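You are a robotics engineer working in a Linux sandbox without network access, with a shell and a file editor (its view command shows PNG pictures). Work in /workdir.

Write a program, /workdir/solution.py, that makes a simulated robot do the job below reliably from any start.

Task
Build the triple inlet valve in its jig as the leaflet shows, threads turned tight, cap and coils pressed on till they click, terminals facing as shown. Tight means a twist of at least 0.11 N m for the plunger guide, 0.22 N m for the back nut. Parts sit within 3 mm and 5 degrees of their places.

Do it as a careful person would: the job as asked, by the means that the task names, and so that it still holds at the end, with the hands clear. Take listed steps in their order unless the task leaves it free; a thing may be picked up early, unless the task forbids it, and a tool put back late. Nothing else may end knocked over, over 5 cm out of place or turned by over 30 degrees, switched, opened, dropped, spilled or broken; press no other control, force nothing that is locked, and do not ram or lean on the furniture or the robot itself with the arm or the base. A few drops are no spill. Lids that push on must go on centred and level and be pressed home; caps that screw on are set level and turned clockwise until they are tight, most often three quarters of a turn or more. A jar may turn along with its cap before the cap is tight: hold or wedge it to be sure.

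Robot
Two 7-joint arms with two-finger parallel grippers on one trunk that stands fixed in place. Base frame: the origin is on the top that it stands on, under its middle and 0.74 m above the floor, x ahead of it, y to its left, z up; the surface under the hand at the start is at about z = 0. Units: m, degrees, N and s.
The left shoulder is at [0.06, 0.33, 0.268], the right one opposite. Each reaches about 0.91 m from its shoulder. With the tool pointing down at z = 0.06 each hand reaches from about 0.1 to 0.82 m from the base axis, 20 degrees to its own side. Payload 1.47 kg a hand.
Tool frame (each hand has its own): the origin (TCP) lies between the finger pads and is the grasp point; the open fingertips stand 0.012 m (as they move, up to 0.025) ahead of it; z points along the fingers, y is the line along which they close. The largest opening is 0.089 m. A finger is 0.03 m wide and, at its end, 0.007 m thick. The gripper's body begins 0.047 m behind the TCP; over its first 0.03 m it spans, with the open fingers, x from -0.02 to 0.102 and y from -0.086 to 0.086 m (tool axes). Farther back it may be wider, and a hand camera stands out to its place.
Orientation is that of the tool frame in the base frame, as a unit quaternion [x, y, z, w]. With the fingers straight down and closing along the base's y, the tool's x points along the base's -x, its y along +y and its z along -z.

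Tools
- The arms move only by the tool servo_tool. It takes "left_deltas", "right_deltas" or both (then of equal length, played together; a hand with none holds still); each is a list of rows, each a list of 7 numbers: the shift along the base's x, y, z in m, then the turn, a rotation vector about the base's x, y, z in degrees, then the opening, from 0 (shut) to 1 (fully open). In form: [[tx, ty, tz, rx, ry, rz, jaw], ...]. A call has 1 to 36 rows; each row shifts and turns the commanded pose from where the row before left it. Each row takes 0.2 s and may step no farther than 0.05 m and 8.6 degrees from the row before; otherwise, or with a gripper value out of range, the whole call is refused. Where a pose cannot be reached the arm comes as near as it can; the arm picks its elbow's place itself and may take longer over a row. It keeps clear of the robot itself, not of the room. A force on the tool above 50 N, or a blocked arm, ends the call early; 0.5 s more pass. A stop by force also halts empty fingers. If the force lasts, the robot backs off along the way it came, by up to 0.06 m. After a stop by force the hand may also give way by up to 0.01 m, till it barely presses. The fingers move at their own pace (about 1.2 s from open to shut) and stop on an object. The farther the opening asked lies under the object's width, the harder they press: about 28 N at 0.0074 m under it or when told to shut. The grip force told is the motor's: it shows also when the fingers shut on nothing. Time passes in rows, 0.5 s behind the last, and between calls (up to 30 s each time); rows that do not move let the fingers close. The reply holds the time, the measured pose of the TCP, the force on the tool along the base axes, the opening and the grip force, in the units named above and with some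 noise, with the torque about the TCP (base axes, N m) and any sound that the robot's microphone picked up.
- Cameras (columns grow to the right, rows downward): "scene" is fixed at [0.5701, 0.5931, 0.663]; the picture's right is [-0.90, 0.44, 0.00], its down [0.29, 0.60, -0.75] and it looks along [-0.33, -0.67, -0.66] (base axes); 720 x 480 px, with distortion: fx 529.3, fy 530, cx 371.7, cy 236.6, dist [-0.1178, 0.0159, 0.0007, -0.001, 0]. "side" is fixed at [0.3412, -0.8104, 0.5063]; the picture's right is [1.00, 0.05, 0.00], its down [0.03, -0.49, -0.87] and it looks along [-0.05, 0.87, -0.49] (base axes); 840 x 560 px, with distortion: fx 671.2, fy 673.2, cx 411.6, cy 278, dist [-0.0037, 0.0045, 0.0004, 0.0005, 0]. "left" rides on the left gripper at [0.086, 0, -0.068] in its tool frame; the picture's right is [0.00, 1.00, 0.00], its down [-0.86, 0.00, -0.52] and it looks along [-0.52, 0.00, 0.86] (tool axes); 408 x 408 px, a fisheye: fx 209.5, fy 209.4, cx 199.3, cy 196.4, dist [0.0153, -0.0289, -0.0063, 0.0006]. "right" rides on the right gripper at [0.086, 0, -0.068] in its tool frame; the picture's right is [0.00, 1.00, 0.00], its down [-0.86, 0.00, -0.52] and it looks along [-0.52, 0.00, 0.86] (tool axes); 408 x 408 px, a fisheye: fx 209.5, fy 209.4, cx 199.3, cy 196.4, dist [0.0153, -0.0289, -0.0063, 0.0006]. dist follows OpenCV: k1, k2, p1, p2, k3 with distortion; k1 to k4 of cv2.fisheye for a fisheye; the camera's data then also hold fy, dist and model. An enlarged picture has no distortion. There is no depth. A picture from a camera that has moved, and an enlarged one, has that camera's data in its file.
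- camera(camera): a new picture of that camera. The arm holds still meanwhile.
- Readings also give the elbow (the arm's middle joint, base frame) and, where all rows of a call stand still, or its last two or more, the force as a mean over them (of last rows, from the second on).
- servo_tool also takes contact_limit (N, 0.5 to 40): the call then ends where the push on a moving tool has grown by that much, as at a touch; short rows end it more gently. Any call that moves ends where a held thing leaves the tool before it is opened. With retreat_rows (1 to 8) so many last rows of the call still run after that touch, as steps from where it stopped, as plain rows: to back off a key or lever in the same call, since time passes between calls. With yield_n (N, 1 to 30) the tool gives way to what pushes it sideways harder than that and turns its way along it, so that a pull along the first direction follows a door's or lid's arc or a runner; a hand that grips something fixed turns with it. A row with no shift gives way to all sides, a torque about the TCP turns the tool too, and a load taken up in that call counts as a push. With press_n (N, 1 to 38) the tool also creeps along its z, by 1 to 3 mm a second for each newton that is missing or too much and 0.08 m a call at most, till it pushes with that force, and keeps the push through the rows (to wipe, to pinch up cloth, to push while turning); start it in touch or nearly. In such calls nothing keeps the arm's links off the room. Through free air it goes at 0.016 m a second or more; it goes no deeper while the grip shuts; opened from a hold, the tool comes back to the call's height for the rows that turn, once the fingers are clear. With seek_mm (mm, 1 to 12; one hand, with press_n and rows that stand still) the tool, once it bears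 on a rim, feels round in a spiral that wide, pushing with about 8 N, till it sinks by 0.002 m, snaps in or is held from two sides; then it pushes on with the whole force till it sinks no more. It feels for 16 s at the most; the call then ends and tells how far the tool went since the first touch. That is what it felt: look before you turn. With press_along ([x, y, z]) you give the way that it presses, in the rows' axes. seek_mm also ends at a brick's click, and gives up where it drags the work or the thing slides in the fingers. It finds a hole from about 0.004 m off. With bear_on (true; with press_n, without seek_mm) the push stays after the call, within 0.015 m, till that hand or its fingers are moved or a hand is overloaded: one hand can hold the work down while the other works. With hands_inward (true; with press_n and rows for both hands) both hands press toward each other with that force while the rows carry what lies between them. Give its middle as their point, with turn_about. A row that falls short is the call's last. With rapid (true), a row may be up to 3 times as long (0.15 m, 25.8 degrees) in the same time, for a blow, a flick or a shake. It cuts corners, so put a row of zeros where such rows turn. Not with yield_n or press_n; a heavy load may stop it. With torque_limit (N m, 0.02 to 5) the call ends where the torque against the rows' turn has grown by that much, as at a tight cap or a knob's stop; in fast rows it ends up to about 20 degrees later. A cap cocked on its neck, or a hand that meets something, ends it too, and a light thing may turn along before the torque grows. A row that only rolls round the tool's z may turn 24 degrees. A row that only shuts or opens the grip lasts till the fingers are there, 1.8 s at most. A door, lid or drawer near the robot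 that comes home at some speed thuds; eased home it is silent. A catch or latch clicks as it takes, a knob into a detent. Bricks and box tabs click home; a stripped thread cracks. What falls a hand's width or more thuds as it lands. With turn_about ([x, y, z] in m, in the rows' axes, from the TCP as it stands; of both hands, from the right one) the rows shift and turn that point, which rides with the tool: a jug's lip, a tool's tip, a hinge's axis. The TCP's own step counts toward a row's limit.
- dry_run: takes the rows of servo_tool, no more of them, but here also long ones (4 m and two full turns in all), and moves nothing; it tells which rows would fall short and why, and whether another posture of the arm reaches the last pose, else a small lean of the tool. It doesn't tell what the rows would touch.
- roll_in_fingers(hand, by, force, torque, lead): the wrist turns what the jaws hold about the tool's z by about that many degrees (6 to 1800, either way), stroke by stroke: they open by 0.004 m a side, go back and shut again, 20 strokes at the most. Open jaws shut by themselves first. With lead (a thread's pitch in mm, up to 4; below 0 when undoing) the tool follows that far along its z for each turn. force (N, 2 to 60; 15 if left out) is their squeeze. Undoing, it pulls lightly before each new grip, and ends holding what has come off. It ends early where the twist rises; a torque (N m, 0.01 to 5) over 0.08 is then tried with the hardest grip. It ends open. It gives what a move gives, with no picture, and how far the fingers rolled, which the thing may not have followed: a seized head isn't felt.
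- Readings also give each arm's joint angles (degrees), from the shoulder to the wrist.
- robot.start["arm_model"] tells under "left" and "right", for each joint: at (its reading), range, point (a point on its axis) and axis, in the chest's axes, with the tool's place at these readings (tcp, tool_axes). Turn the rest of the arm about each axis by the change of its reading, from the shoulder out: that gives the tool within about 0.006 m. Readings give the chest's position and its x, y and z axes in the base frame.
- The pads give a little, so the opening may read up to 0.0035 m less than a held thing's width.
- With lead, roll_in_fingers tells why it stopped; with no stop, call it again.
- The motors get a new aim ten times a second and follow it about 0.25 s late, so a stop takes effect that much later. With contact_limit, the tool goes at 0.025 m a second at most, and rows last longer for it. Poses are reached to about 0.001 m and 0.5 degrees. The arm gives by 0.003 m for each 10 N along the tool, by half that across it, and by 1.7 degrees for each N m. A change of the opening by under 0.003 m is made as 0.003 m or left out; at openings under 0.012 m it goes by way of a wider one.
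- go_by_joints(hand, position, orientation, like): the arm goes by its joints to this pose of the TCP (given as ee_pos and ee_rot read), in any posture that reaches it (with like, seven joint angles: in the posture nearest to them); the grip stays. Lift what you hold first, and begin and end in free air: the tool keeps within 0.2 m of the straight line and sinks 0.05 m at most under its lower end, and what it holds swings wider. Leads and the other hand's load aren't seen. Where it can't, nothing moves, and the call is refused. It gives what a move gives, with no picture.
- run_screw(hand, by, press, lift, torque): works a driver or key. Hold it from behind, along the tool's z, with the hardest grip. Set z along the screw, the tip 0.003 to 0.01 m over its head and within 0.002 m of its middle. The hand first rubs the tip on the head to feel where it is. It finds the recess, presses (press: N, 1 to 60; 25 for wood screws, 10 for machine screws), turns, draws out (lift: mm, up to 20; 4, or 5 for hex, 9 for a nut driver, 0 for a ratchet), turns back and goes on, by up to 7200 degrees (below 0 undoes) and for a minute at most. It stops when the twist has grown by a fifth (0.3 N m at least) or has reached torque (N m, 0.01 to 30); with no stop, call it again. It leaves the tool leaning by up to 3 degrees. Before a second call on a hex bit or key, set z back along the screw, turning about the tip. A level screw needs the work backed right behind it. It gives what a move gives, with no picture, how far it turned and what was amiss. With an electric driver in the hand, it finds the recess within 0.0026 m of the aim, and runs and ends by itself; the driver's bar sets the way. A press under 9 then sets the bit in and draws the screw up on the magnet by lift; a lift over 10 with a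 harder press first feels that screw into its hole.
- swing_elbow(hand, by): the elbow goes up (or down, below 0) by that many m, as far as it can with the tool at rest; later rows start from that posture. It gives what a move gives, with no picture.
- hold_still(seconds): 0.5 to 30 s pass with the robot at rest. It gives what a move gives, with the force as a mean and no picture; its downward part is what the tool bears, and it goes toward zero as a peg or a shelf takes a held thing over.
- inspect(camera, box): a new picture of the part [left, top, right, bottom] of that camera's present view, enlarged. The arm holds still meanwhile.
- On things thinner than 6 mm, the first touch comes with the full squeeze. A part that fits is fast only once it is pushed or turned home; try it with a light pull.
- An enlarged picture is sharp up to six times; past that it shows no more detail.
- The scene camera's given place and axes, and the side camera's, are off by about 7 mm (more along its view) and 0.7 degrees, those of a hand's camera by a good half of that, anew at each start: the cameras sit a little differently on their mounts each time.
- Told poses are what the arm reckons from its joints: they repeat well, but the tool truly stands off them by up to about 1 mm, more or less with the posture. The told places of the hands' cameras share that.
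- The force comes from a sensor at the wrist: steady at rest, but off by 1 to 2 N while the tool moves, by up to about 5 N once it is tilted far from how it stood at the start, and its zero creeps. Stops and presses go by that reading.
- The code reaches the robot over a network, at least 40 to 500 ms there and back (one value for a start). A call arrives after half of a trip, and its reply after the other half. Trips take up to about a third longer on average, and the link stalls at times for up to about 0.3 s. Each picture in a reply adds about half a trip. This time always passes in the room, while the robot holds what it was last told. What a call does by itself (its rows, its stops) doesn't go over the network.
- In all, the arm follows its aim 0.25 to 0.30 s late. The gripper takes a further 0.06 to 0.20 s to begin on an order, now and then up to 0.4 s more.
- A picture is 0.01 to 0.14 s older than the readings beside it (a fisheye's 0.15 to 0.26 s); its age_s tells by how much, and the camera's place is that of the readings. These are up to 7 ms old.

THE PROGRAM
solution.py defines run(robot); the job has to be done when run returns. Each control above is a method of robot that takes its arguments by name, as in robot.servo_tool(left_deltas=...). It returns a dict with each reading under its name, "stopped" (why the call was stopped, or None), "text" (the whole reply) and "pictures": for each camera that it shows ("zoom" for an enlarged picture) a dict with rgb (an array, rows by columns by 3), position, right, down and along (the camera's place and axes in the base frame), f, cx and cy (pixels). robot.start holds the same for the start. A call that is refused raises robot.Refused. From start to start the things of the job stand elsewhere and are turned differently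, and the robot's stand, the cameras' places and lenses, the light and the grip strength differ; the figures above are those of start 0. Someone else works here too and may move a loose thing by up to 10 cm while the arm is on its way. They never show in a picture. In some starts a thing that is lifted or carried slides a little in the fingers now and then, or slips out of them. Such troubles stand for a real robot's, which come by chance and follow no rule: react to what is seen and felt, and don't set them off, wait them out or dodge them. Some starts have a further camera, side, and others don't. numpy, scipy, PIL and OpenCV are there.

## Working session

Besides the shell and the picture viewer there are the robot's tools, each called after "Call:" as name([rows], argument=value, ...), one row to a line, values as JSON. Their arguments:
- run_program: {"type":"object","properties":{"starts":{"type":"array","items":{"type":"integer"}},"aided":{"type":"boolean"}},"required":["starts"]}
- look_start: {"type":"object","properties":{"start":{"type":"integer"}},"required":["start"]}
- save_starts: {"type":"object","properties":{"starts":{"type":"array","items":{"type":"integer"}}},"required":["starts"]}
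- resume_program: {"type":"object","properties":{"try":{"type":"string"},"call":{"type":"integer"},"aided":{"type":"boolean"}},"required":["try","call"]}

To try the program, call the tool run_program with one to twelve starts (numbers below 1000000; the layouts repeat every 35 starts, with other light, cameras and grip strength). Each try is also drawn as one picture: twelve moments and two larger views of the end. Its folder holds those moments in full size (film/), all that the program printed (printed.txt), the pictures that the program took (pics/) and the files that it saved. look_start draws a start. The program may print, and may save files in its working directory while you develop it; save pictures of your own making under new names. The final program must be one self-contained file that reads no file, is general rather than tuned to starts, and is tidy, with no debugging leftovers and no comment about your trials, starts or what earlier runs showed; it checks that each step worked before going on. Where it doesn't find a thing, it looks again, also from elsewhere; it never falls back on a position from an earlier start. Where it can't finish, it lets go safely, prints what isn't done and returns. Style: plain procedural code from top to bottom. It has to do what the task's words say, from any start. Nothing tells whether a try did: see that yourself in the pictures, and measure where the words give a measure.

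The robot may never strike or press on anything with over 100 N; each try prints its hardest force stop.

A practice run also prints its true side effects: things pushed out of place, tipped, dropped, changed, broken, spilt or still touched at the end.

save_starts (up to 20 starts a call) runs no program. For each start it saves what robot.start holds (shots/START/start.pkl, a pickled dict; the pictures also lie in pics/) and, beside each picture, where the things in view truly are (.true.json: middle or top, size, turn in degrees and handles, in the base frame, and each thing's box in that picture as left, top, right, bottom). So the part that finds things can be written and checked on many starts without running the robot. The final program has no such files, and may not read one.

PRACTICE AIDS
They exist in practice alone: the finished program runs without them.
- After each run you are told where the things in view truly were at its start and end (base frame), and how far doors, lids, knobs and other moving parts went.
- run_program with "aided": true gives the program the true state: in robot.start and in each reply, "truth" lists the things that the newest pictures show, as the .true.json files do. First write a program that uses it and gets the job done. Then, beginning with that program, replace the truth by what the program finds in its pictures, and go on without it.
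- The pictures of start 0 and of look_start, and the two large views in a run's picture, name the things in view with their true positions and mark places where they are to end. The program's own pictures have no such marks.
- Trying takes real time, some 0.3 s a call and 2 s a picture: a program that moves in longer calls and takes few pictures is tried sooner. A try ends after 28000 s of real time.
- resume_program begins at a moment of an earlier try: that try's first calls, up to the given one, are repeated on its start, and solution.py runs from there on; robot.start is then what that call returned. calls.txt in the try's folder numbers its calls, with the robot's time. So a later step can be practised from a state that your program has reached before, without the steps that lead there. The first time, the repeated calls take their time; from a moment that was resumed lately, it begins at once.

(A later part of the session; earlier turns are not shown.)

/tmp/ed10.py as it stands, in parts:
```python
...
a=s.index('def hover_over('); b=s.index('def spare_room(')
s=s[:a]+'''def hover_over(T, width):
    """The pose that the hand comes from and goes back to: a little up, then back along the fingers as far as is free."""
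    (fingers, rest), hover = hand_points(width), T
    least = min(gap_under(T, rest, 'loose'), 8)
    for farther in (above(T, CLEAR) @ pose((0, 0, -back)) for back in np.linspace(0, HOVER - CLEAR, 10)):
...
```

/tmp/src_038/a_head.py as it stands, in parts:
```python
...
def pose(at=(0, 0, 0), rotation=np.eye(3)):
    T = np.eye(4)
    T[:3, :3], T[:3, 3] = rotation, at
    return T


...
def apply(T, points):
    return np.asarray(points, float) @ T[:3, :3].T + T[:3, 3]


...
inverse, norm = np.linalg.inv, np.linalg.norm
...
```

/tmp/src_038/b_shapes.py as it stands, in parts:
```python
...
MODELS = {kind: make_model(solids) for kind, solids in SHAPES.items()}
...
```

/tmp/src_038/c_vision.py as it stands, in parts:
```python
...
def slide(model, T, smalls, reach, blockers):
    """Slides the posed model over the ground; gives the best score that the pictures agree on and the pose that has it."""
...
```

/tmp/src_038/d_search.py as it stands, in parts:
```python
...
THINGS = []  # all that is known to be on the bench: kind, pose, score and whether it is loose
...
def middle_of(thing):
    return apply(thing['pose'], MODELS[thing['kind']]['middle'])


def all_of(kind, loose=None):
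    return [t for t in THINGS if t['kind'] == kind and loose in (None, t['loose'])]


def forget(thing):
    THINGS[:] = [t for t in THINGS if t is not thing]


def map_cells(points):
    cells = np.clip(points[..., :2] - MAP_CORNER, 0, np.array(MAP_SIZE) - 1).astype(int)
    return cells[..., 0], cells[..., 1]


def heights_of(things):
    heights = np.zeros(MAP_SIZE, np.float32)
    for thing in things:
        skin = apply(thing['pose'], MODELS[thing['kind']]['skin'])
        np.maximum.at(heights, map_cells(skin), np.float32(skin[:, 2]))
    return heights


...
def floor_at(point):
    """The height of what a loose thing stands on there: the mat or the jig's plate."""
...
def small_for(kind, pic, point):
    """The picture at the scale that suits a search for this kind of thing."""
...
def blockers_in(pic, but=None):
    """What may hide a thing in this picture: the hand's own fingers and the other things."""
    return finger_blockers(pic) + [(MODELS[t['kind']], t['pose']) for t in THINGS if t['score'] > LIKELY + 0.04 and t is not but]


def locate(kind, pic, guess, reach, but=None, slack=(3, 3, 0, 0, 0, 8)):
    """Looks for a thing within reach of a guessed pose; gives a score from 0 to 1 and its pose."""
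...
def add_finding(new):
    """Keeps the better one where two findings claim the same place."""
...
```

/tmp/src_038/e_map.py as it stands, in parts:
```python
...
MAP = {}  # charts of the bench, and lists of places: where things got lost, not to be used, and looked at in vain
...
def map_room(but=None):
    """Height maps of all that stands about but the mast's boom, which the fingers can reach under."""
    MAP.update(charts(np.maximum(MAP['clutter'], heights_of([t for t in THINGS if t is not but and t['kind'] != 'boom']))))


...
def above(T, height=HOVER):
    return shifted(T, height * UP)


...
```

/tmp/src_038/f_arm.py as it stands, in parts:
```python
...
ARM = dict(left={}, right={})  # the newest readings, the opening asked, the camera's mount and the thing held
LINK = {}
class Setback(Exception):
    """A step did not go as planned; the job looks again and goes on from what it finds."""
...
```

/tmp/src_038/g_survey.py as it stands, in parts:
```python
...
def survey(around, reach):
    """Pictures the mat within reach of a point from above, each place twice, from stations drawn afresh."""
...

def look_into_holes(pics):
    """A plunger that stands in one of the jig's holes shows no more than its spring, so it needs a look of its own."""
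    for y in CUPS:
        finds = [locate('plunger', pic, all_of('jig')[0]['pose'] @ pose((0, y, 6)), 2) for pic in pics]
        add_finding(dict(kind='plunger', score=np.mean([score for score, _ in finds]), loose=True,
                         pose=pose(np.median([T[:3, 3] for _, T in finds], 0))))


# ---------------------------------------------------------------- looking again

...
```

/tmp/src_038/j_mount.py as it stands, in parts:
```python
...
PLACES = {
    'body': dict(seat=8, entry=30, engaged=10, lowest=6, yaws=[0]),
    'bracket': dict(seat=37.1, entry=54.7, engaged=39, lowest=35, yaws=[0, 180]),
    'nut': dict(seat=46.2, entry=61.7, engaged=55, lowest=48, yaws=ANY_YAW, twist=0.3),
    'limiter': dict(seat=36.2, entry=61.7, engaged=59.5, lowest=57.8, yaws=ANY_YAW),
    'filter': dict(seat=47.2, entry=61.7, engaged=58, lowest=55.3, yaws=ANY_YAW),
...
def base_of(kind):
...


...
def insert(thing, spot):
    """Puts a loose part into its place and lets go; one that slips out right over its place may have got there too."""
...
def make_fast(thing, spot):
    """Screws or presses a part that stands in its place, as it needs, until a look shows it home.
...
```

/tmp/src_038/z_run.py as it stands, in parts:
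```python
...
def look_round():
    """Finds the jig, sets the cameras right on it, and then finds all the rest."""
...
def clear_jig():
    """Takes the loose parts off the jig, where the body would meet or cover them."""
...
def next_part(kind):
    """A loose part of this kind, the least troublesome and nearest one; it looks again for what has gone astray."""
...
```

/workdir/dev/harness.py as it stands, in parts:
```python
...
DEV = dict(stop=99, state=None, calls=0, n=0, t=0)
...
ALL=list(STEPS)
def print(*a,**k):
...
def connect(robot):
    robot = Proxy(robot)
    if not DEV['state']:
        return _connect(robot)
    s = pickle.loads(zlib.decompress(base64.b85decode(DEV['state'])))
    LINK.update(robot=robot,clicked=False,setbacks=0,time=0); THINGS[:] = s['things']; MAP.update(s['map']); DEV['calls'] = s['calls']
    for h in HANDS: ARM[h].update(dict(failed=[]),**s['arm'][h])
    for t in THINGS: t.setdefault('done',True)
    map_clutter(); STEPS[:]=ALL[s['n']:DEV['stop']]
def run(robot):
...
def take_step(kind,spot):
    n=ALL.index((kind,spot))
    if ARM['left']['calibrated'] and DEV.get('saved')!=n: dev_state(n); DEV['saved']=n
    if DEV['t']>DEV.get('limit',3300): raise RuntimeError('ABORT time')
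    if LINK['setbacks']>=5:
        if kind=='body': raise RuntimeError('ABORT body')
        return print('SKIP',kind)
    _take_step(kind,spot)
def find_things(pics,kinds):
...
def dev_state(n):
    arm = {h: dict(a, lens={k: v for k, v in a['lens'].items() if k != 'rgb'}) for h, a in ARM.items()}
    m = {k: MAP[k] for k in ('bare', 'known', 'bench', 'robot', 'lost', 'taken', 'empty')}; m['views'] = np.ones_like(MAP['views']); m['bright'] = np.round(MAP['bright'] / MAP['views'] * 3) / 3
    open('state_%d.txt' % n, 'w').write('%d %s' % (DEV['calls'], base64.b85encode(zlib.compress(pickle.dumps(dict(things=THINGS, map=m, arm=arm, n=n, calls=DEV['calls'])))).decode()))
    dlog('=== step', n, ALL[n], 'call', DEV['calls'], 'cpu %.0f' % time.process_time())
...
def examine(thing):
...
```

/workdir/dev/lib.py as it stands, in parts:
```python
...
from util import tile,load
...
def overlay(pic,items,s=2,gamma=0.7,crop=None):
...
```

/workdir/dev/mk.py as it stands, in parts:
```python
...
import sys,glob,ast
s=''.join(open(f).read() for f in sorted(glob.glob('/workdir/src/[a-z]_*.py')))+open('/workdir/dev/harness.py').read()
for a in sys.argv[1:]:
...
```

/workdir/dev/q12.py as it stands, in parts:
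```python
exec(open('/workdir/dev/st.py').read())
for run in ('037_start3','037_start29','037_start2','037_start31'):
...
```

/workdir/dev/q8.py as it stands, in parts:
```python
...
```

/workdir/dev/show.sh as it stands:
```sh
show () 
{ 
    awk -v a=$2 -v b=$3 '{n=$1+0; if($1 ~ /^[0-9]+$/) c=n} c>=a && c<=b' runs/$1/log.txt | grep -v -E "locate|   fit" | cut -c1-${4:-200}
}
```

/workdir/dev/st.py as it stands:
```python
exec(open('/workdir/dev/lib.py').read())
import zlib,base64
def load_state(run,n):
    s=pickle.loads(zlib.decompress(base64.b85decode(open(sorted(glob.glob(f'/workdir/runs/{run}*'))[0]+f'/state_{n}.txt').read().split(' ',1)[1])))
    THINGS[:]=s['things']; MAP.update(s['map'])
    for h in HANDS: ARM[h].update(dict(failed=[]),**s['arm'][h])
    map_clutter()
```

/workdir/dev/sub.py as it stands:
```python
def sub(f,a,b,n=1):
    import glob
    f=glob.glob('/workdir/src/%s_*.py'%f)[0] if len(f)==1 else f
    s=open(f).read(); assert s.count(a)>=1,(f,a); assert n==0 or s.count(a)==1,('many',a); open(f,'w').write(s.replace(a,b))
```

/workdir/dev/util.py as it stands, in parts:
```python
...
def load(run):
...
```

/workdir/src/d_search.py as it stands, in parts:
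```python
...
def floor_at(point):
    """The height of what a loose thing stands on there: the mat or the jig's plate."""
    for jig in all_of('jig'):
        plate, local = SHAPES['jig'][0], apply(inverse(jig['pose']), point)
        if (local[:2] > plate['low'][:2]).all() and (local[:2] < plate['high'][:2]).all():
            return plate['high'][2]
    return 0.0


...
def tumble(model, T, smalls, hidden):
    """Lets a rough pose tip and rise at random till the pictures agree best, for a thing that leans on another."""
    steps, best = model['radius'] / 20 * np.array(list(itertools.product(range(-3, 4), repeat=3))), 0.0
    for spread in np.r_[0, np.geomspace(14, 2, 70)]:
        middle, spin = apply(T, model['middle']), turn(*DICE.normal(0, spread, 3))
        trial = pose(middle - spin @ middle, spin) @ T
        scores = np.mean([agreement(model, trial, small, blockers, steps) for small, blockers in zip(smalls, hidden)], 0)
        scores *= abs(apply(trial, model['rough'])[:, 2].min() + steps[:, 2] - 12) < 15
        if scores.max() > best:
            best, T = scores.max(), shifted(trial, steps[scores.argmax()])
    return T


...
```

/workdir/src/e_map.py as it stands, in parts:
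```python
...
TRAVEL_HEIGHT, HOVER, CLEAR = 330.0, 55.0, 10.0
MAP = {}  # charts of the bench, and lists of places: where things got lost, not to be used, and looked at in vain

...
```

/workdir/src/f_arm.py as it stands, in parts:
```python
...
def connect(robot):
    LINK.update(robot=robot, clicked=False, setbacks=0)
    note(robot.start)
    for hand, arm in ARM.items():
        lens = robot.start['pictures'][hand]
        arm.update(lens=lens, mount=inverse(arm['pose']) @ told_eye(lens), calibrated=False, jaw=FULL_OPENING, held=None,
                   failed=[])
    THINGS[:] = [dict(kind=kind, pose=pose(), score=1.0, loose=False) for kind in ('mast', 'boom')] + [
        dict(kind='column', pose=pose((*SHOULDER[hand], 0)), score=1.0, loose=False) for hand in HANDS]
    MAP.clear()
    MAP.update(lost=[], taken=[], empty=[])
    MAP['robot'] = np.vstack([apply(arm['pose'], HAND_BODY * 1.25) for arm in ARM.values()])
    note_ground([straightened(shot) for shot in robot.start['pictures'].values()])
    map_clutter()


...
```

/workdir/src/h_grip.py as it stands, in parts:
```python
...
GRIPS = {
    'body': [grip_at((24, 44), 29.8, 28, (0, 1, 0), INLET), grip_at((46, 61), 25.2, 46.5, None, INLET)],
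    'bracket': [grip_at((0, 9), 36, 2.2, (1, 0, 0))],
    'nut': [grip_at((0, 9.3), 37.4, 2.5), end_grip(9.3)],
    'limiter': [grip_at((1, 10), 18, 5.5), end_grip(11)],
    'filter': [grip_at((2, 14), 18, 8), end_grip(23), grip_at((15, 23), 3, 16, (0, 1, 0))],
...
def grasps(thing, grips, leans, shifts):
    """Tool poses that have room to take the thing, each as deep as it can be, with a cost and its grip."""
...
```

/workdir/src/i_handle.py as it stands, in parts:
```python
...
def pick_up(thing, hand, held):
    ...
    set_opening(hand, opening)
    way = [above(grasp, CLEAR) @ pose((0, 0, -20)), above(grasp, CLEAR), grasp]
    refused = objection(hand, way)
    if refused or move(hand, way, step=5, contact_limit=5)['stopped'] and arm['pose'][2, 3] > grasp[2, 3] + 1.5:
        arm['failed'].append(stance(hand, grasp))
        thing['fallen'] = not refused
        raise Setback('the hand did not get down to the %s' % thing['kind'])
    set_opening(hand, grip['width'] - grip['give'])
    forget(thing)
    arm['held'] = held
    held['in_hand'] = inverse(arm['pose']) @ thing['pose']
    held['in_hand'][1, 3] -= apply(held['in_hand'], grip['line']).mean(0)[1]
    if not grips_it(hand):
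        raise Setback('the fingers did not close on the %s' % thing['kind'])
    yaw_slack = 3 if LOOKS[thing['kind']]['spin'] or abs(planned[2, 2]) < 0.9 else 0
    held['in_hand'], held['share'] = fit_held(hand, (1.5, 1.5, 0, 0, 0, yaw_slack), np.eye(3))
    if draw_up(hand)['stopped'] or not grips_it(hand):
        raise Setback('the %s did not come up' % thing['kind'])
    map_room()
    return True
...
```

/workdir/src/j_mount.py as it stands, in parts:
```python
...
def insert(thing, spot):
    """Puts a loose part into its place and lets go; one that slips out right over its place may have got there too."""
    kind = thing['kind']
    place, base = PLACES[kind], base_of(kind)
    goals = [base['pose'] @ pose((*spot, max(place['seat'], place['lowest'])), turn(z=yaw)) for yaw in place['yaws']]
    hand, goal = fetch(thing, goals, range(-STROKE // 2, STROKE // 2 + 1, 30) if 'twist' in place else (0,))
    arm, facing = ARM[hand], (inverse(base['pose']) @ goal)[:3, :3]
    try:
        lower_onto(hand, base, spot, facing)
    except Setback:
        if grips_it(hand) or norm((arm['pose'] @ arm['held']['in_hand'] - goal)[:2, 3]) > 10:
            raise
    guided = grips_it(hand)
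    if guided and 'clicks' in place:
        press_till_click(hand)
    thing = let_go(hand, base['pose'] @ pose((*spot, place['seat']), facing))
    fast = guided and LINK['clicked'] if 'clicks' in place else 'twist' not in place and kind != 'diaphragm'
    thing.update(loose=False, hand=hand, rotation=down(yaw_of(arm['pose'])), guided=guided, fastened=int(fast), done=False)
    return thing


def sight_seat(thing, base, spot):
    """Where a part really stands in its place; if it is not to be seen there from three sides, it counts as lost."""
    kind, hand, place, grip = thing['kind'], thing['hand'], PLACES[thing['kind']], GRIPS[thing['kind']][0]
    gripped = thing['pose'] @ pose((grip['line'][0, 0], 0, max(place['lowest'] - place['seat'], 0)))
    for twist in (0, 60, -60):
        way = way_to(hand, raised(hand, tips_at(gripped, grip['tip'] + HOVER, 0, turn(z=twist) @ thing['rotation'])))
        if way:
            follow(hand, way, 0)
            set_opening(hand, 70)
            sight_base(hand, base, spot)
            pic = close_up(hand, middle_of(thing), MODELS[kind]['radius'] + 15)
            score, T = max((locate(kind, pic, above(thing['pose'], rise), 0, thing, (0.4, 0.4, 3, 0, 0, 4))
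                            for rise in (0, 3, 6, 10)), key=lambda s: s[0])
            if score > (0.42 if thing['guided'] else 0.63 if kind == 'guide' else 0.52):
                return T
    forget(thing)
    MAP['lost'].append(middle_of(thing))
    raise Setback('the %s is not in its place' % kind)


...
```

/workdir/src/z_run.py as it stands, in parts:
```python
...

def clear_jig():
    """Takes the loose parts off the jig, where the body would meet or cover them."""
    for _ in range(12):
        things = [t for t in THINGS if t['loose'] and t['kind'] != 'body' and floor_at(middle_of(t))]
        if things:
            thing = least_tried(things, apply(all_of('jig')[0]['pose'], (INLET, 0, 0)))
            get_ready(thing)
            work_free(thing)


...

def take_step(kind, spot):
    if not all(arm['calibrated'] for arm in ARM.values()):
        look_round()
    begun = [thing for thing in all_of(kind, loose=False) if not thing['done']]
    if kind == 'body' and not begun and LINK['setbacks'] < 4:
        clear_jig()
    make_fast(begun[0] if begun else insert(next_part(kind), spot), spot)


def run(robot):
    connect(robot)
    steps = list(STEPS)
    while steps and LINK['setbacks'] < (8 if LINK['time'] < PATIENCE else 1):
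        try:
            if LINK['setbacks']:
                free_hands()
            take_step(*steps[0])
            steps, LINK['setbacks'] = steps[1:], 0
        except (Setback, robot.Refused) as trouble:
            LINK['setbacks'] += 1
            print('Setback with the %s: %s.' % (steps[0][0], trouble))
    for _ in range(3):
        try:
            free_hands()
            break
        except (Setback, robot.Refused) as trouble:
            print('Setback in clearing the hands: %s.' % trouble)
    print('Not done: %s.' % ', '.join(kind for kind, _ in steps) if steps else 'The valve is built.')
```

```bash
cd /workdir; cat > /tmp/e1.py <<'EOF'
exec(open('/workdir/dev/sub.py').read())
sub('d','''    """The height of what a loose thing stands on there: the mat or the jig's plate."""
''','''    """The height of what a loose thing stands on there: the mat, the jig's plate or the rim of a place that it has missed."""
    for perch in MAP['perches'][::-1]:
        if norm((point - perch)[:2]) < 14:
            return perch[2]
''')
sub('d','''        scores *= abs(apply(trial, model['rough'])[:, 2].min() + steps[:, 2] - 12) < 15
''','''        scores *= abs(apply(trial, model['rough'])[:, 2].min() + steps[:, 2] - level) < 15
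''')
sub('d','''    steps, best = model['radius'] / 20 * np.array(list(itertools.product(range(-3, 4), repeat=3))), 0.0
''','''    steps, best = model['radius'] / 20 * np.array(list(itertools.product(range(-3, 4), repeat=3))), 0.0
    level = max(12, floor_at(apply(T, model['middle'])))
''')
sub('f',"MAP.update(lost=[], taken=[], empty=[])","MAP.update(lost=[], taken=[], empty=[], perches=[])")
sub('e',"where things got lost, not to be used, and looked at in vain","where things got lost or may be perched, not to be used, looked at in vain")
sub('j','''    """Where a part really stands in its place; if it is not to be seen there from three sides, it counts as lost."""''',
'''    """Where a part really stands in its place; if it is not to be seen there from three sides, it is loose again or lost."""''')
sub('j','''    forget(thing)
    MAP['lost'].append(middle_of(thing))
    raise Setback('the %s is not in its place' % kind)
''','''    thing.update(loose=True, pose=above(thing['pose'], place['entry'] - place['seat'] - 3))
    MAP['perches'] += [thing['pose'][:3, 3]] * (kind != 'body')
    if not examine(thing):
        MAP['lost'].append(middle_of(thing))
    raise Setback('the %s is not in its place' % kind)
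''')
sub('j',"thing.update(loose=False, hand=hand,","thing.update(loose=False, spot=spot, hand=hand,")
sub('z','''def clear_jig():
    """Takes the loose parts off the jig, where the body would meet or cover them."""
    for _ in range(12):
        things = [t for t in THINGS if t['loose'] and t['kind'] != 'body' and floor_at(middle_of(t))]
''','''def clear_off(level):
    """Takes away the loose parts that stand on something higher than this, where the next part would meet or cover them."""
    for _ in range(12):
        things = [t for t in THINGS if t['loose'] and t['kind'] != 'body' and floor_at(middle_of(t)) > level]
''')
sub('z','''def take_step(kind, spot):
    if not all(arm['calibrated'] for arm in ARM.values()):
        look_round()
    begun = [thing for thing in all_of(kind, loose=False) if not thing['done']]
    if kind == 'body' and not begun and LINK['setbacks'] < 4:
        clear_jig()
    make_fast(begun[0] if begun else insert(next_part(kind), spot), spot)
''','''def placed(kind, spot):
    return next((thing for thing in all_of(kind, loose=False) if thing['spot'] == spot), {})


def take_step(kind, spot):
    """Mounts one part. A plunger is easily knocked out, so after a setback it is looked at again before its guide hides it."""
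    if not all(arm['calibrated'] for arm in ARM.values()):
        look_round()
    if not placed(kind, spot):
        if LINK['setbacks'] < 5:
            clear_off(0 if kind == 'body' else 30)
        if kind == 'guide' and not placed('plunger', spot).get('done'):
            take_step('plunger', spot)
    make_fast(placed(kind, spot) or insert(next_part(kind), spot), spot)
''')
sub('z','''            LINK['setbacks'] += 1
''','''            LINK['setbacks'] += 1
            for plunger in all_of('plunger', loose=False):
                plunger.update(done=False, guided=False)
''')
s=open('/workdir/dev/harness.py').read()
s=s.replace("    for t in THINGS: t.setdefault('done',True)\n","    MAP.setdefault('perches',[])\n    for t in THINGS:\n        t.setdefault('done',True)\n        if not t['loose'] and t['kind'] in PLACES and 'spot' not in t: t['spot']=min((sp for k,sp in ALL if k==t['kind']),key=lambda sp:norm(apply(base_of(t['kind'])['pose'],(*sp,0))[:2]-t['pose'][:2,3]))\n")
s=s.replace("'lost', 'taken', 'empty')}","'lost', 'taken', 'empty', 'perches')}")
s=s.replace("if ARM['left']['calibrated'] and DEV.get('saved')!=n:","if ARM['left']['calibrated'] and DEV.get('saved',-1)<n:")
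s=s.replace("""    if LINK['setbacks']>=5:
        if kind=='body': raise RuntimeError('ABORT body')
        return print('SKIP',kind)
""","""    if LINK['setbacks']>=6: raise RuntimeError('ABORT setbacks')
""")
open('/workdir/dev/harness.py','w').write(s)
s=open('/workdir/dev/st.py').read().replace("MAP.update(s['map'])","MAP.update(s['map']); MAP.setdefault('perches',[])"); open('/workdir/dev/st.py','w').write(s)
EOF
python3 /tmp/e1.py
cat > dev/perch.py <<'EOF'
exec(open('/workdir/dev/lib.py').read()); exec('import zlib,base64'+open('/workdir/dev/st.py').read().split("import zlib,base64")[1])
load_state('038_start38',6)
B=all_of('body')[0]['pose']
d=min(all_of('diaphragm'),key=lambda t:norm(middle_of(t)-(250,27,6))); forget(d)
pics=[pickle.load(open(f'/workdir/runs/038_start38/cu_{c:04d}.pkl','rb')) for c in (598,603,608)]
T=B@pose((0,-50,41.8-3)); MAP['perches'].append(T[:3,3]); th=dict(kind='diaphragm',pose=T,score=1,loose=True); THINGS.append(th)
def views_round(t): return pics
_s=search
def search(*a,**k):
    r=_s(*a,**k); print('search',r[0]); return r
for k in range(3):
    th['pose']=T
    print(examine(th),middle_of(th).round(1),np.degrees(np.arccos(th['pose'][2,2])).round(),th['pose'][:3,2].round(2))
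cv2.imwrite('/workdir/dev/a.png',np.hstack([cv2.resize(overlay(p,[('diaphragm',th['pose'])],1),(400,400)) for p in pics])[...,::-1])
map_room(but=th)
o=grasps(th, GRIPS['diaphragm'], (0, 15, -15, 30, -30, 38, -37, 45, 52, 60), range(-16, 17, 2))
print(len(o),[(round(c,1),g['width'],T[2,3].round(1),round(float(T[2,2]),2)) for c,T,g in sorted(o,key=lambda o:o[0])[:200:25]])
EOF
ls runs/038_start38/cu_060* runs/038_start38/cu_059*; python3 dev/perch.py
```

```text
runs/038_start38/cu_0597.pkl
runs/038_start38/cu_0598.pkl
runs/038_start38/cu_0602.pkl
runs/038_start38/cu_0603.pkl
runs/038_start38/cu_0607.pkl
runs/038_start38/cu_0608.pkl
search 0.7368877138739486
True [301.7 -43.9  56.9] 19.0 [ 0.18 -0.27  0.95]
search 0.7371257520995146
True [301.7 -43.9  56.9] 19.0 [ 0.18 -0.27  0.94]
search 0.7380104604805969
True [301.7 -43.9  56.9] 19.0 [ 0.18 -0.27  0.94]
2937 [(np.float64(1.1), 13, np.float64(82.9), -1.0), (np.float64(1.4), 13, np.float64(82.9), -1.0), (np.float64(1.4), 13, np.float64(83.9), -1.0), (np.float64(1.6), 13, np.float64(82.1), -0.97), (np.float64(1.8), 13, np.float64(82.9), -1.0), (np.float64(1.8), 13, np.float64(83.9), -1.0), (np.float64(1.8), 13, np.float64(83.9), -1.0), (np.float64(1.8), 13, np.float64(82.1), -0.97)]
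```

View /workdir/dev/a.png

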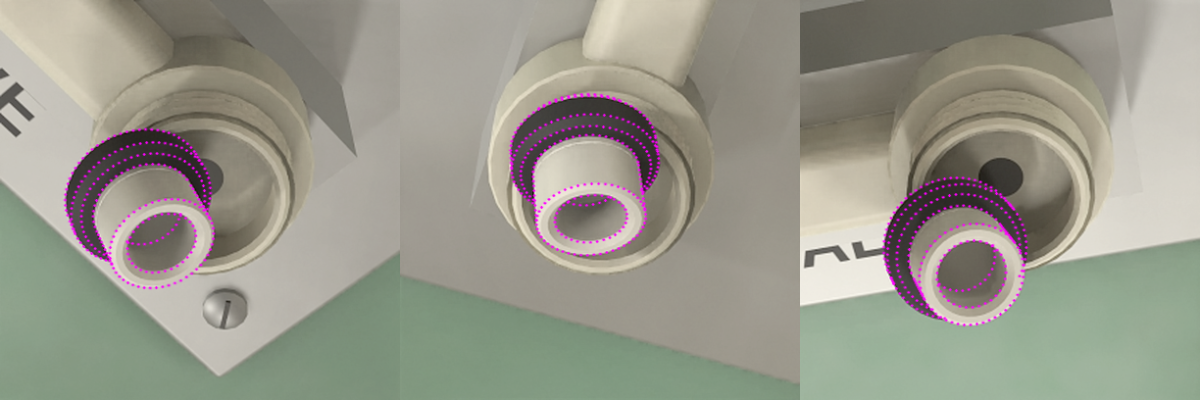

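```bash
cd /workdir; cat > dev/scan.py <<'EOF'
exec(open('/workdir/dev/lib.py').read())
import json,re
def scan(pics):
    J=all_of('jig')[0]['pose']; model=MODELS['plunger']; out=[]
    for x,y in itertools.product((-27,0,27,55),range(-81,82,27)):
        T=J@pose((x,y,5.7))
        smalls=[small_for('plunger',p,T[:3,3]) for p in pics]
        out.append(slide(model,T,smalls,14,[blockers_in(p) for p in pics]))
    return sorted(out,key=lambda o:-o[0])
for run in sys.argv[1:]:
    D=pickle.load(open(f'/workdir/runs/{run}/survey.pkl','rb')); THINGS[:]=D['things']; MAP.clear(); MAP.update(D['map'],perches=[])
    pics=[p for p in D['pics'] if p['suits']==('large','small')]
    J=all_of('jig')[0]['pose']
    print(run,len(pics),[(apply(inverse(J),middle_of(t)).round().tolist(),round(t['score'],2)) for t in all_of('plunger')])
    RECENT=collections.deque(maxlen=40)
    for t in all_of('plunger'): forget(t)
    t0=time.process_time(); out=scan(pics); print('  t',round(time.process_time()-t0,1))
    for s,T in out[:4]:
        f=[locate('plunger',p,T,2)[0] for p in pics]
        print('  ',round(s,2),apply(inverse(J),T[:3,3]).round(),round(np.mean(f),2),np.sort(f)[[2,len(f)//2,-3]].round(2))
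EOF
python3 dev/scan.py 038_start62 038_start27 038_start23 038_start34; sed -n '/^def seen_edges/,/^def agreement/p' src/c_vision*
```

```text
038_start62 17 [([92.0, 82.0, 15.0], np.float64(0.63)), ([38.0, 20.0, 20.0], np.float64(0.68))]
  t 9.8
   0.66 [37. 20.  6.] 0.73 [0.65 0.76 0.8 ]
   0.61 [19. 44.  6.] 0.69 [0.65 0.69 0.74]
   0.55 [52.  8.  6.] 0.49 [0.43 0.47 0.61]
   0.48 [41. 21.  6.] 0.73 [0.64 0.76 0.8 ]
038_start27 17 [([92.0, 83.0, 15.0], np.float64(0.65)), ([-28.0, -22.0, 10.0], np.float64(0.58)), ([19.0, 44.0, 21.0], np.float64(0.67))]
  t 9.7
   0.67 [37. 20.  6.] 0.73 [0.67 0.73 0.82]
   0.59 [19. 43.  6.] 0.69 [0.65 0.7  0.73]
   0.54 [49.  7.  6.] 0.5 [0.41 0.49 0.64]
   0.47 [41. 21.  6.] 0.71 [0.66 0.74 0.82]
038_start23 17 [([-1.0, -1.0, 21.0], np.float64(0.69)), ([22.0, 160.0, 15.0], np.float64(0.7)), ([85.0, 373.0, 15.0], np.float64(0.7))]
  t 9.7
   0.71 [-1. -1.  6.] 0.69 [0.64 0.69 0.73]
   0.53 [53. -8.  6.] 0.42 [0.34 0.43 0.5 ]
   0.45 [ 1. 55.  6.] 0.42 [0.32 0.42 0.52]
   0.45 [  1. -55.   6.] 0.4 [0.32 0.4  0.47]
038_start34 17 [([-195.0, 46.0, 15.0], np.float64(0.66)), ([-55.0, 128.0, 15.0], np.float64(0.66)), ([3.0, 141.0, 15.0], np.float64(0.66))]
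  t 9.7
   0.53 [47. -2.  6.] 0.39 [0.31 0.4  0.49]
   0.46 [ -0. -61.   6.] 0.36 [0.09 0.41 0.52]
   0.45 [-1. 61.  6.] 0.33 [0.15 0.37 0.44]
   0.44 [9. 5. 6.] 0.35 [0.15 0.44 0.5 ]
def seen_edges(model, T, pic, blockers=(), most=2000):
    """The model's edge points that the picture can show: in the model's frame, as pixels, and their normals."""
    eye = apply(inverse(T), pic['eye'][:3, 3])
    way = unit(eye - model['points'])
    front1, front2 = (way * model['n1']).sum(1) > 0, (way * model['n2']).sum(1) > 0
    k = np.flatnonzero((front1 != front2) | (model['crease'] & front1))
    k = k[np.linspace(0, len(k) - 1, min(len(k), most)).astype(int)]
    outward = unit(model['n1'][k] * front1[k, None] + model['n2'][k] * front2[k, None])
    outside = model['points'][k] + (outward + 1.5 * way[k]) * model['cell']
    k = k[cast(model, outside, way[k]) == AIR]
    k = k[unblocked(apply(T, model['points'][k]), pic['eye'][:3, 3], blockers)]
    pixels = project(pic, apply(T, model['points'][k]))
    along = unit(project(pic, apply(T, model['points'][k] + 0.1 * unit(np.cross(model['n1'][k], model['n2'][k])))) - pixels)
    return model['points'][k], pixels, along[:, ::-1] * [-1, 1]


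def seen_colours(model, T, pic, blockers=()):
    """Pixels on and just around the model, and the colour that each should show."""
    box = project(pic, apply(T, model['rough']))
    low, high = box.min(0), box.max(0)
    step = np.sqrt((high - low).prod() / 300)
    pixels = np.stack(np.meshgrid(*[np.arange(a - 1.5 * step, b + 2 * step, step) for a, b in zip(low, high)]), -1)
    way = rays(pic, pixels.reshape(-1, 2))
    eye = pic['eye'][:3, 3]
    colours = cast(model, apply(inverse(T), eye), way @ T[:3, :3]).reshape(pixels.shape[:2])
    if model is MODELS['plunger'] and T[2, 2] < 0.5:  # steel looks grey where it faces up
        colours = np.select([colours == METAL, colours == GREY], [GREY, METAL], np.int64(colours))
    keep = ndimage.binary_dilation(colours > 0, iterations=2).ravel()
    depth = np.where(colours.ravel() > 0, norm(apply(T, model['middle']) - eye), (eye[2] + 3) / np.maximum(-way[:, 2], 0.1))
    keep &= unblocked(eye + way * depth[:, None], eye, blockers)
    return pixels.reshape(-1, 2)[keep], colours.ravel()[keep]


def colour_weights(colours):
    """Small patches of a colour count for more than their area."""
    weights = np.bincount(colours, minlength=1)[colours] ** -0.5
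    return weights / (weights.sum() + 1e-9)


def agreement(model, T, small, blockers, shifts):
```

```bash
cd /workdir; cat > /tmp/e2.py <<'EOF'
exec(open('/workdir/dev/sub.py').read())
s=open('/workdir/src/g_survey.py').read()
a=s.index('def look_into_holes'); b=s.index('# ---------------------------------------------------------------- looking again')
s=s[:a]+'''def scan_jig(pics):
    """A plunger that stands on the jig or in one of its holes hardly stands out, so the whole plate is tried for one."""
    jig = all_of('jig')[0]['pose']
    smalls, hidden = [small_for('plunger', pic, jig[:3, 3]) for pic in pics], [blockers_in(pic) for pic in pics]
    for x, y in itertools.product((0, -27, 27, 52, 75), range(-75, 76, 25)):
        rough, guess = slide(MODELS['plunger'], jig @ pose((x, y, 6)), smalls, 14, hidden)
        if rough > 0.52:
            finds = [locate('plunger', pic, guess, 2) for pic in pics]
            add_finding(dict(kind='plunger', score=np.mean([score for score, _ in finds]), loose=True,
                             pose=pose(np.median([T[:3, 3] for _, T in finds], 0))))


'''+s[b:]
open('/workdir/src/g_survey.py','w').write(s)
sub('z','look_into_holes(','scan_jig(')
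EOF
python3 /tmp/e2.py
cat > dev/scan.py <<'EOF'
exec(open('/workdir/dev/lib.py').read())
for run in sys.argv[1:]:
    D=pickle.load(open(f'{run}/survey.pkl','rb')); THINGS[:]=D['things']; MAP.clear(); MAP.update(D['map'],perches=[])
    pics=[p for p in D['pics'] if p['suits']==('large','small')]
    J=all_of('jig')[0]['pose']
    f=lambda:[(apply(inverse(J),middle_of(t)).round()[:2].tolist(),round(float(t['score']),2)) for t in all_of('plunger') if norm(middle_of(t)-J[:3,3])<140]
    before=f()
    THINGS[:]=[t for t in THINGS if not t['loose'] and t['kind']!='stand']
    t0=time.process_time(); scan_jig(pics); print(run[5:],before,'->',f(),round(time.process_time()-t0))
EOF
(python3 dev/scan.py runs/038_* runs/037_* > /tmp/s1.txt &  python3 dev/scan.py runs/036_* runs/035_* > /tmp/s2.txt; wait); cat /tmp/s1.txt /tmp/s2.txt
```

```text
038_start23 [([-1.0, -1.0], 0.69)] -> [([-1.0, -1.0], 0.69)] 11
038_start27 [([92.0, 83.0], 0.65), ([-28.0, -22.0], 0.58), ([19.0, 44.0], 0.67)] -> [([38.0, 21.0], 0.73), ([19.0, 44.0], 0.69)] 19
038_start3 [] -> [] 9
038_start34 [] -> [] 9
038_start37 [] -> [] 9
038_start38 [] -> [] 9
038_start62 [([92.0, 82.0], 0.63), ([38.0, 20.0], 0.68)] -> [([38.0, 20.0], 0.73), ([19.0, 44.0], 0.7)] 17
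038_start69 [] -> [] 8
037_start2 [] -> [] 9
037_start23 [([-1.0, -1.0], 0.69)] -> [([-1.0, -1.0], 0.69)] 11
037_start24 [([112.0, 81.0], 0.69), ([-28.0, -23.0], 0.6)] -> [] 9
036_start19 [] -> [] 8
036_start21 [] -> [] 9
036_start23 [] -> [([-1.0, -1.0], 0.69)] 13
036_start24 [([112.0, 80.0], 0.67)] -> [] 9
036_start25 [] -> [] 12
036_start26 [([30.0, -124.0], 0.66), ([-19.0, 27.0], 0.62)] -> [] 9
036_start27 [([92.0, 84.0], 0.65), ([38.0, 20.0], 0.69)] -> [([37.0, 21.0], 0.73), ([18.0, 44.0], 0.69)] 18
036_start28 [([-81.0, 25.0], 0.66)] -> [] 8
035_start12 [([-55.0, 46.0], 0.56)] -> [] 10
035_start13 [([116.0, 74.0], 0.69)] -> [] 9
035_start14 [([-87.0, 44.0], 0.59), ([-65.0, 102.0], 0.61)] -> [] 9
035_start17 [] -> [] 8
035_start18 [([-96.0, 89.0], 0.67)] -> [] 9
035_start20 [([44.0, 39.0], 0.65), ([24.0, -33.0], 0.73)] -> [([23.0, -33.0], 0.71), ([44.0, 39.0], 0.73)] 20
035_start22 [([-83.0, 47.0], 0.67), ([29.0, -18.0], 0.74)] -> [([29.0, -18.0], 0.75)] 10
035_start7 [] -> [] 8Traceback (most recent call last):
  File "/workdir/dev/scan.py", line 3, in <module>
    D=pickle.load(open(f'{run}/survey.pkl','rb')); THINGS[:]=D['things']; MAP.clear(); MAP.update(D['map'],perches=[])
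                  ~~~~^^^^^^^^^^^^^^^^^^^^^^^^^^
FileNotFoundError: [Errno 2] No such file or directory: 'runs/037_start27/survey.pkl'
```

```bash
cd /workdir; . dev/show.sh; show 038_start27 1036 1046 190; cat > dev/g27.py <<'EOF'
exec(open('/workdir/dev/lib.py').read()); exec('import zlib,base64'+open('/workdir/dev/st.py').read().split("import zlib,base64")[1])
load_state('038_start27',14); LINK.update(setbacks=0)
E=pickle.load(open('/workdir/runs/038_start27/ex_1057.pkl','rb'))
THINGS[:]=E['things']; th=[t for t in THINGS if t is E['thing']][0]
pics=E['pics']
def views_round(t): return pics
examine(th)
map_room(but=th); m=middle_of(th); c=map_cells(m); print(m,th['pose'][:3,2])
crop=MAP['exact'][c[0]-150:c[0]+150,c[1]-150:c[1]+150]; own=heights_of([th])[c[0]-150:c[0]+150,c[1]-150:c[1]+150]
im=cv2.applyColorMap(np.uint8(np.minimum(crop,300)**.6*8.3)[::-1,::-1],cv2.COLORMAP_TURBO); im[own[::-1,::-1]>0]=255
S=pickle.load(open('/workdir/runs/038_start27/survey2.pkl','rb'))['pics']
big=[p for p in S if 'large' in p['suits']]
cv2.imwrite('/workdir/dev/a.png',np.hstack([cv2.resize(im,(450,450))]+[cv2.resize(p['rgb'][...,::-1],(450,450)) for p in (big+pics)[:3]]))
EOF
python3 dev/g27.py
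```

```text
1037 dry_run left every row is in reach
1038 t2044 servo l 2  [424.7 614.0 187.7] F -0 0 0.0 w0.0 g18 j 1 56 109  
1039 dry_run left every row is in reach
1040 t2047 servo l 10  [399.7 619.1 101.3] F 0 0 -0.1 w0.0 g18 j 46 34 80  
1041 t2049 servo l 6  [419.0 614.1 61.7] F -0 1 0.3 w0.0 g18 j 61 32 70  
1042 t2052 servo l 8 conta=3 [419.5 614.5 51.2] F -0 1 0.5 w0.0 g18 j 65 33 67 stopped in row 8 (left hand): TOUCH 
1043 t2055 servo l 10 conta=10 [384.5 614.2 51.4] F 0 1 -0.1 w0.0 g18 j 63 32 64  
1044 t2056 servo l 4  [365.5 618.9 102.0] F -0 0 -0.2 w0.0 g18 j 43 33 79  
PRINT c1044 NUDGE True
1045 dry_run left every row is in reach
1046 t2060 servo l 2  [365.9 619.2 102.1] F -0 0 -0.3 w88.7 g0 j 43 33 78  
[428.8204696  611.43454097  12.48392959] [-0.7406553  -0.61076159 -0.28      ]
```

View /workdir/dev/a.png

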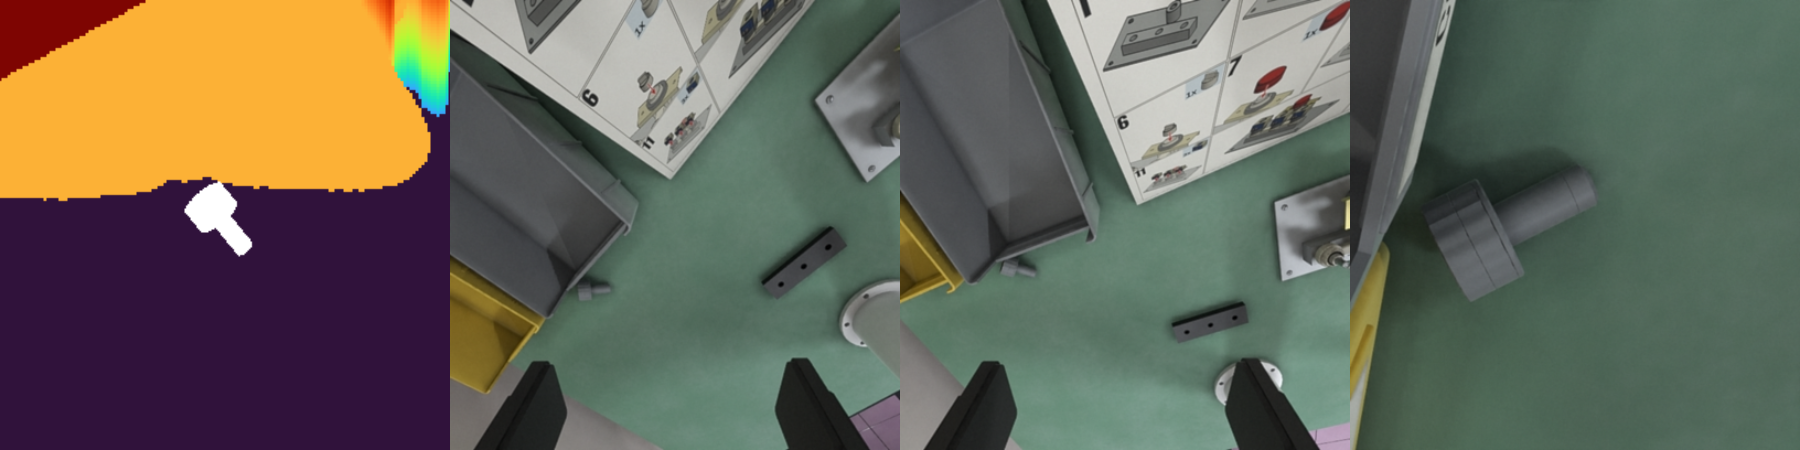

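```bash
cd /workdir; . dev/show.sh; show 038_start3 1240 1400 230 | grep -v "every row" | awk '/dry_run/{n++; if(n%6) next} {print}' | cut -c1-220 | head -70; python3 dev/q8.py 038_start3 17 coil
```

```text
1245 dry_run left left: row 23, 24, 25, 26, 27, 28, 29 (row 23: the arm would meet the other arm; short by 0.029 m and 3.0 degrees; another posture of the arm reaches the last pose)
1251 dry_run right right: row 29, 30 (row 29: the arm would meet the robot's body; short by 0.032 m and 0.0 degrees; no clear posture reaches the last pose from here)
1257 dry_run right right: row 29, 30 (row 29: the arm would meet the robot's body; short by 0.011 m and 0.0 degrees; no clear posture reaches the last pose from here; it does with the tool turned by [7.0, -26.0, 13.0] de
1263 dry_run right right: row 27, 28 (row 27: the arm would meet the robot's body; short by 0.01 m and 0.0 degrees; another posture of the arm reaches the last pose)
1269 dry_run left left: row 20, 21, 22, 23, 24, 25, 26, 27, 28, 29 (row 20: the arm would meet the other arm; short by 0.055 m and 4.0 degrees; no clear posture reaches the last pose from here)
1275 dry_run right right: row 27, 28 (row 27: the arm would meet the robot's body; short by 0.007 m and 0.0 degrees; another posture of the arm reaches the last pose)
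1281 dry_run right right: row 29, 30 (row 29: the arm would meet the robot's body; short by 0.013 m and 0.0 degrees; no clear posture reaches the last pose from here; it does with the tool turned by [-16.0, -21.0, 15.0] 
PLAN coil none of 91 x 162 cpu 2.0
1284 t2402 servo l 2  [258.6 528.2 331.1] F -0 0 -0.3 w88.8 g0 j -6 86 -37  
1285 t2410 servo l 36  [330.9 57.2 188.7] F -0 1 -0.6 w88.8 g0 j 26 64 58  
1286 t2416 servo l 26  [16.7 -207.9 91.8] F -0 1 -0.5 w88.8 g0 j -13 19 159  
1291 t2426 servo l 36  [380.0 257.6 239.2] F -0 1 -0.8 w88.8 g0 j 12 74 25  
1292 t2432 servo l 23  [258.7 528.1 331.7] F -0 0 -0.4 w88.8 g0 j -9 86 -34  
1294 t2434 servo r 2  [257.8 -527.9 330.9] F 0 -2 1.0 w88.8 g0 j -5 86 -40  
1295 t2443 servo r 36  [19.6 -217.9 99.9] F -0 -2 1.2 w88.8 g0 j 11 77 -147 right hand out of reach, approached as far as the arm can: row 36 (row 36: the arm would meet the robot's body; short by 0.003 m and 0.0 degrees
PRINT c1295 Setback with the coil: the right hand did not arrive: it fell short.
1296 t2444 servo l 2  [259.0 527.8 331.4] F -0 0 -0.3 w88.8 g0 j -9 86 -34  
1297 t2446 servo r 2  [19.7 -217.6 100.1] F 0 -2 1.3 w88.8 g0 j 11 77 -147  
1299 t2454 servo r 36  [257.0 -527.6 331.6] F 0 -2 1.1 w88.8 g0 j -12 87 -31  
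1300 t2456 swing r 0 by=0.3 [257.6 -528.7 331.5] F 0 -2 1.2 w88.8 g0 j -7 86 -38 right hand out of reach, approached as far as the arm can: row 1 
1301 t2457 servo r 3  [258.6 -528.1 330.2] F 0 -2 1.1 w88.8 g0 j -7 86 -37  
1303 t2459 servo l 2  [259.0 527.8 331.4] F -0 0 -0.3 w88.8 g0 j -9 86 -34  
1304 t2467 servo l 36  [329.6 55.1 188.7] F -0 0 -0.5 w88.8 g0 j 24 63 60  
1305 t2474 servo l 26  [16.8 -208.3 91.7] F 0 0 -0.1 w88.8 g0 j -11 18 157  
1310 t2484 servo l 36  [379.3 267.9 243.3] F -0 0 -0.2 w88.8 g0 j 12 75 22  
1311 t2489 servo l 22  [257.6 528.2 333.5] F -0 0 -0.2 w88.8 g0 j -8 86 -36  
1312 dry_run right right: row 29 (row 29: the arm would meet the robot's body; short by 0.008 m and 1.0 degrees; no clear posture reaches the last pose from here; it does with the tool turned by [-18.0, -22.0, 10.0] degr
EXAM BAD coil c1317 [  -9. -244.   13.] tilt 180 truth [   3. -238.   13.] 0 0.73 [0.78 0.68] 5s
PLAN coil none of 79 x 162 cpu 0.0
PLAN coil none of 79 x 162 cpu 0.0
PLAN coil none of 79 x 162 cpu 0.0
PLAN coil none of 79 x 20 cpu 0.0
PLAN coil none of 79 x 54 cpu 0.0
PLAN coil none of 79 x 19 cpu 0.0
PLAN coil none of 79 x 54 cpu 0.0
PLAN coil none of 79 x 17 cpu 0.0
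PLAN coil none of 79 x 54 cpu 0.0
1318 dry_run left left: row 23, 24, 25, 26, 27, 28, 29, 30 (row 23: the arm would meet the other arm; short by 0.012 m and 1.0 degrees; no clear posture reaches the last pose from here)
1324 dry_run right right: row 28, 29 (row 28: the arm would meet the robot's body; short by 0.032 m and 0.0 degrees; no clear posture reaches the last pose from here; it does with the tool turned by [-16.0, -20.0, 15.0] 
PLAN coil none of 79 x 162 cpu 0.7
1330 dry_run left left: row 23, 24, 25, 26, 27, 28, 29, 30 (row 23: the arm would meet the other arm; short by 0.012 m and 1.0 degrees; no clear posture reaches the last pose from here)
1336 dry_run right right: row 28, 29 (row 28: the arm would meet the robot's body; short by 0.02 m and 0.0 degrees; no clear posture reaches the last pose from here)
PLAN coil none of 79 x 162 cpu 0.7
1342 dry_run left left: row 29, 30 (row 29: the arm would meet the robot's body; short by 0.024 m and 0.0 degrees; no clear posture reaches the last pose from here; it does with the tool turned by [-27.0, 0.0, 13.0] degr
1348 dry_run right right: row 28, 29 (row 28: the arm would meet the robot's body; short by 0.017 m and 0.0 degrees; no clear posture reaches the last pose from here)
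PLAN coil none of 79 x 162 cpu 0.7
1354 dry_run right right: row 28, 29 (row 28: the arm would meet the robot's body; short by 0.014 m and 0.0 degrees; no clear posture reaches the last pose from here; it does with the tool turned by [-4.0, -13.0, 6.0] de
1360 dry_run right right: row 28, 29 (row 28: the arm would meet the robot's body; short by 0.032 m and 0.0 degrees; no clear posture reaches the last pose from here)
1365 t2523 servo r 2  [258.6 -528.1 330.1] F -0 -2 1.2 w0.0 g23 j -7 85 -37  
1367 t2532 servo r 36  [9.6 -191.9 122.1] F -0 -2 1.1 w0.0 g23 j 20 78 -163  
1368 t2534 servo r 4  [-0.2 -210.9 104.6] F 0 -2 1.4 w0.0 g23 j 20 76 -169  
1369 t2536 servo r 6  [-5.0 -229.4 63.8] F -0 -2 1.6 w0.0 g22 j 24 67 -169  
1370 t2538 servo r 8 conta=3 [-4.6 -228.7 54.1] F -0 -2 2.0 w0.0 g23 j 25 63 -170 stopped in row 7 (right hand): TOUCH 
1371 t2541 servo r 10 conta=10 [-30.8 -205.6 53.9] F -0 -2 1.4 w0.0 g23 j 28 58 -167  
1372 t2543 servo r 3  [-28.5 -197.5 82.6] F -0 -2 1.2 w0.0 g23 j 25 66 -166  
PRINT c1372 NUDGE True
1374 t2552 servo r 36  [309.9 -459.7 310.2] F -0 -2 1.5 w0.0 g22 j -4 81 -49  
1375 t2553 servo r 4  [257.6 -527.4 329.7] F -0 -2 1.1 w0.0 g23 j -8 86 -36  
1377 t2555 servo l 2  [257.8 528.1 333.4] F -0 0 -0.2 w88.8 g0 j -8 86 -36  
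1378 t2563 servo l 36  [327.2 60.3 191.2] F -0 0 -0.2 w88.8 g0 j 25 64 56  
1379 t2570 servo l 27  [-7.5 -204.7 89.6] F -0 0 -0.3 w88.8 g0 j -12 19 158  
1384 t2580 servo l 36  [377.6 242.3 233.1] F -1 0 -0.6 w88.8 g0 j 16 74 24  
1385 t2586 servo l 24  [258.2 527.8 327.2] F -0 0 0.0 w88.8 g0 j -7 86 -37  
1387 t2589 servo r 2  [257.7 -527.4 329.6] F -0 -2 1.6 w88.8 g0 j -8 86 -36  
1388 t2597 servo r 36  [4.1 -191.4 115.1] F -0 -2 1.6 w88.8 g0 j 22 75 -148  
1389 t2599 servo r 6  [-10.1 -212.2 97.0] F -0 -2 1.7 w88.8 g0 j 23 74 -154  
1392 t2601 servo r 2  [-10.1 -212.2 97.1] F -0 -2 1.6 w88.8 g0 j 23 74 -154  
1393 t2608 servo r 28  [-9.6 -180.2 131.9] F -0 -2 1.7 w88.8 g0 j 39 100 -18  
1394 t2610 swing r 0 by=0.3 [-9.2 -180.0 131.7] F -0 -2 1.7 w88.8 g0 j 20 82 8 right hand out of reach, approached as far as the arm can: row 1 
1395 t2611 servo r 3  [-9.2 -179.9 131.9] F -0 -2 1.7 w88.8 g0 j 20 82 8  
[('coil', [3.0, -238.0])]
[   3.15292022 -237.56924971   13.25      ] 91
left 20 [([-86.0, 443.0, 30.0, 139.0, -37.0], 53)]
right 32 [([78.0, 244.0, 28.0, 155.0, 45.0], 53), ([84.0, 203.0, 32.0, -31.0, -30.0], 54)]
```

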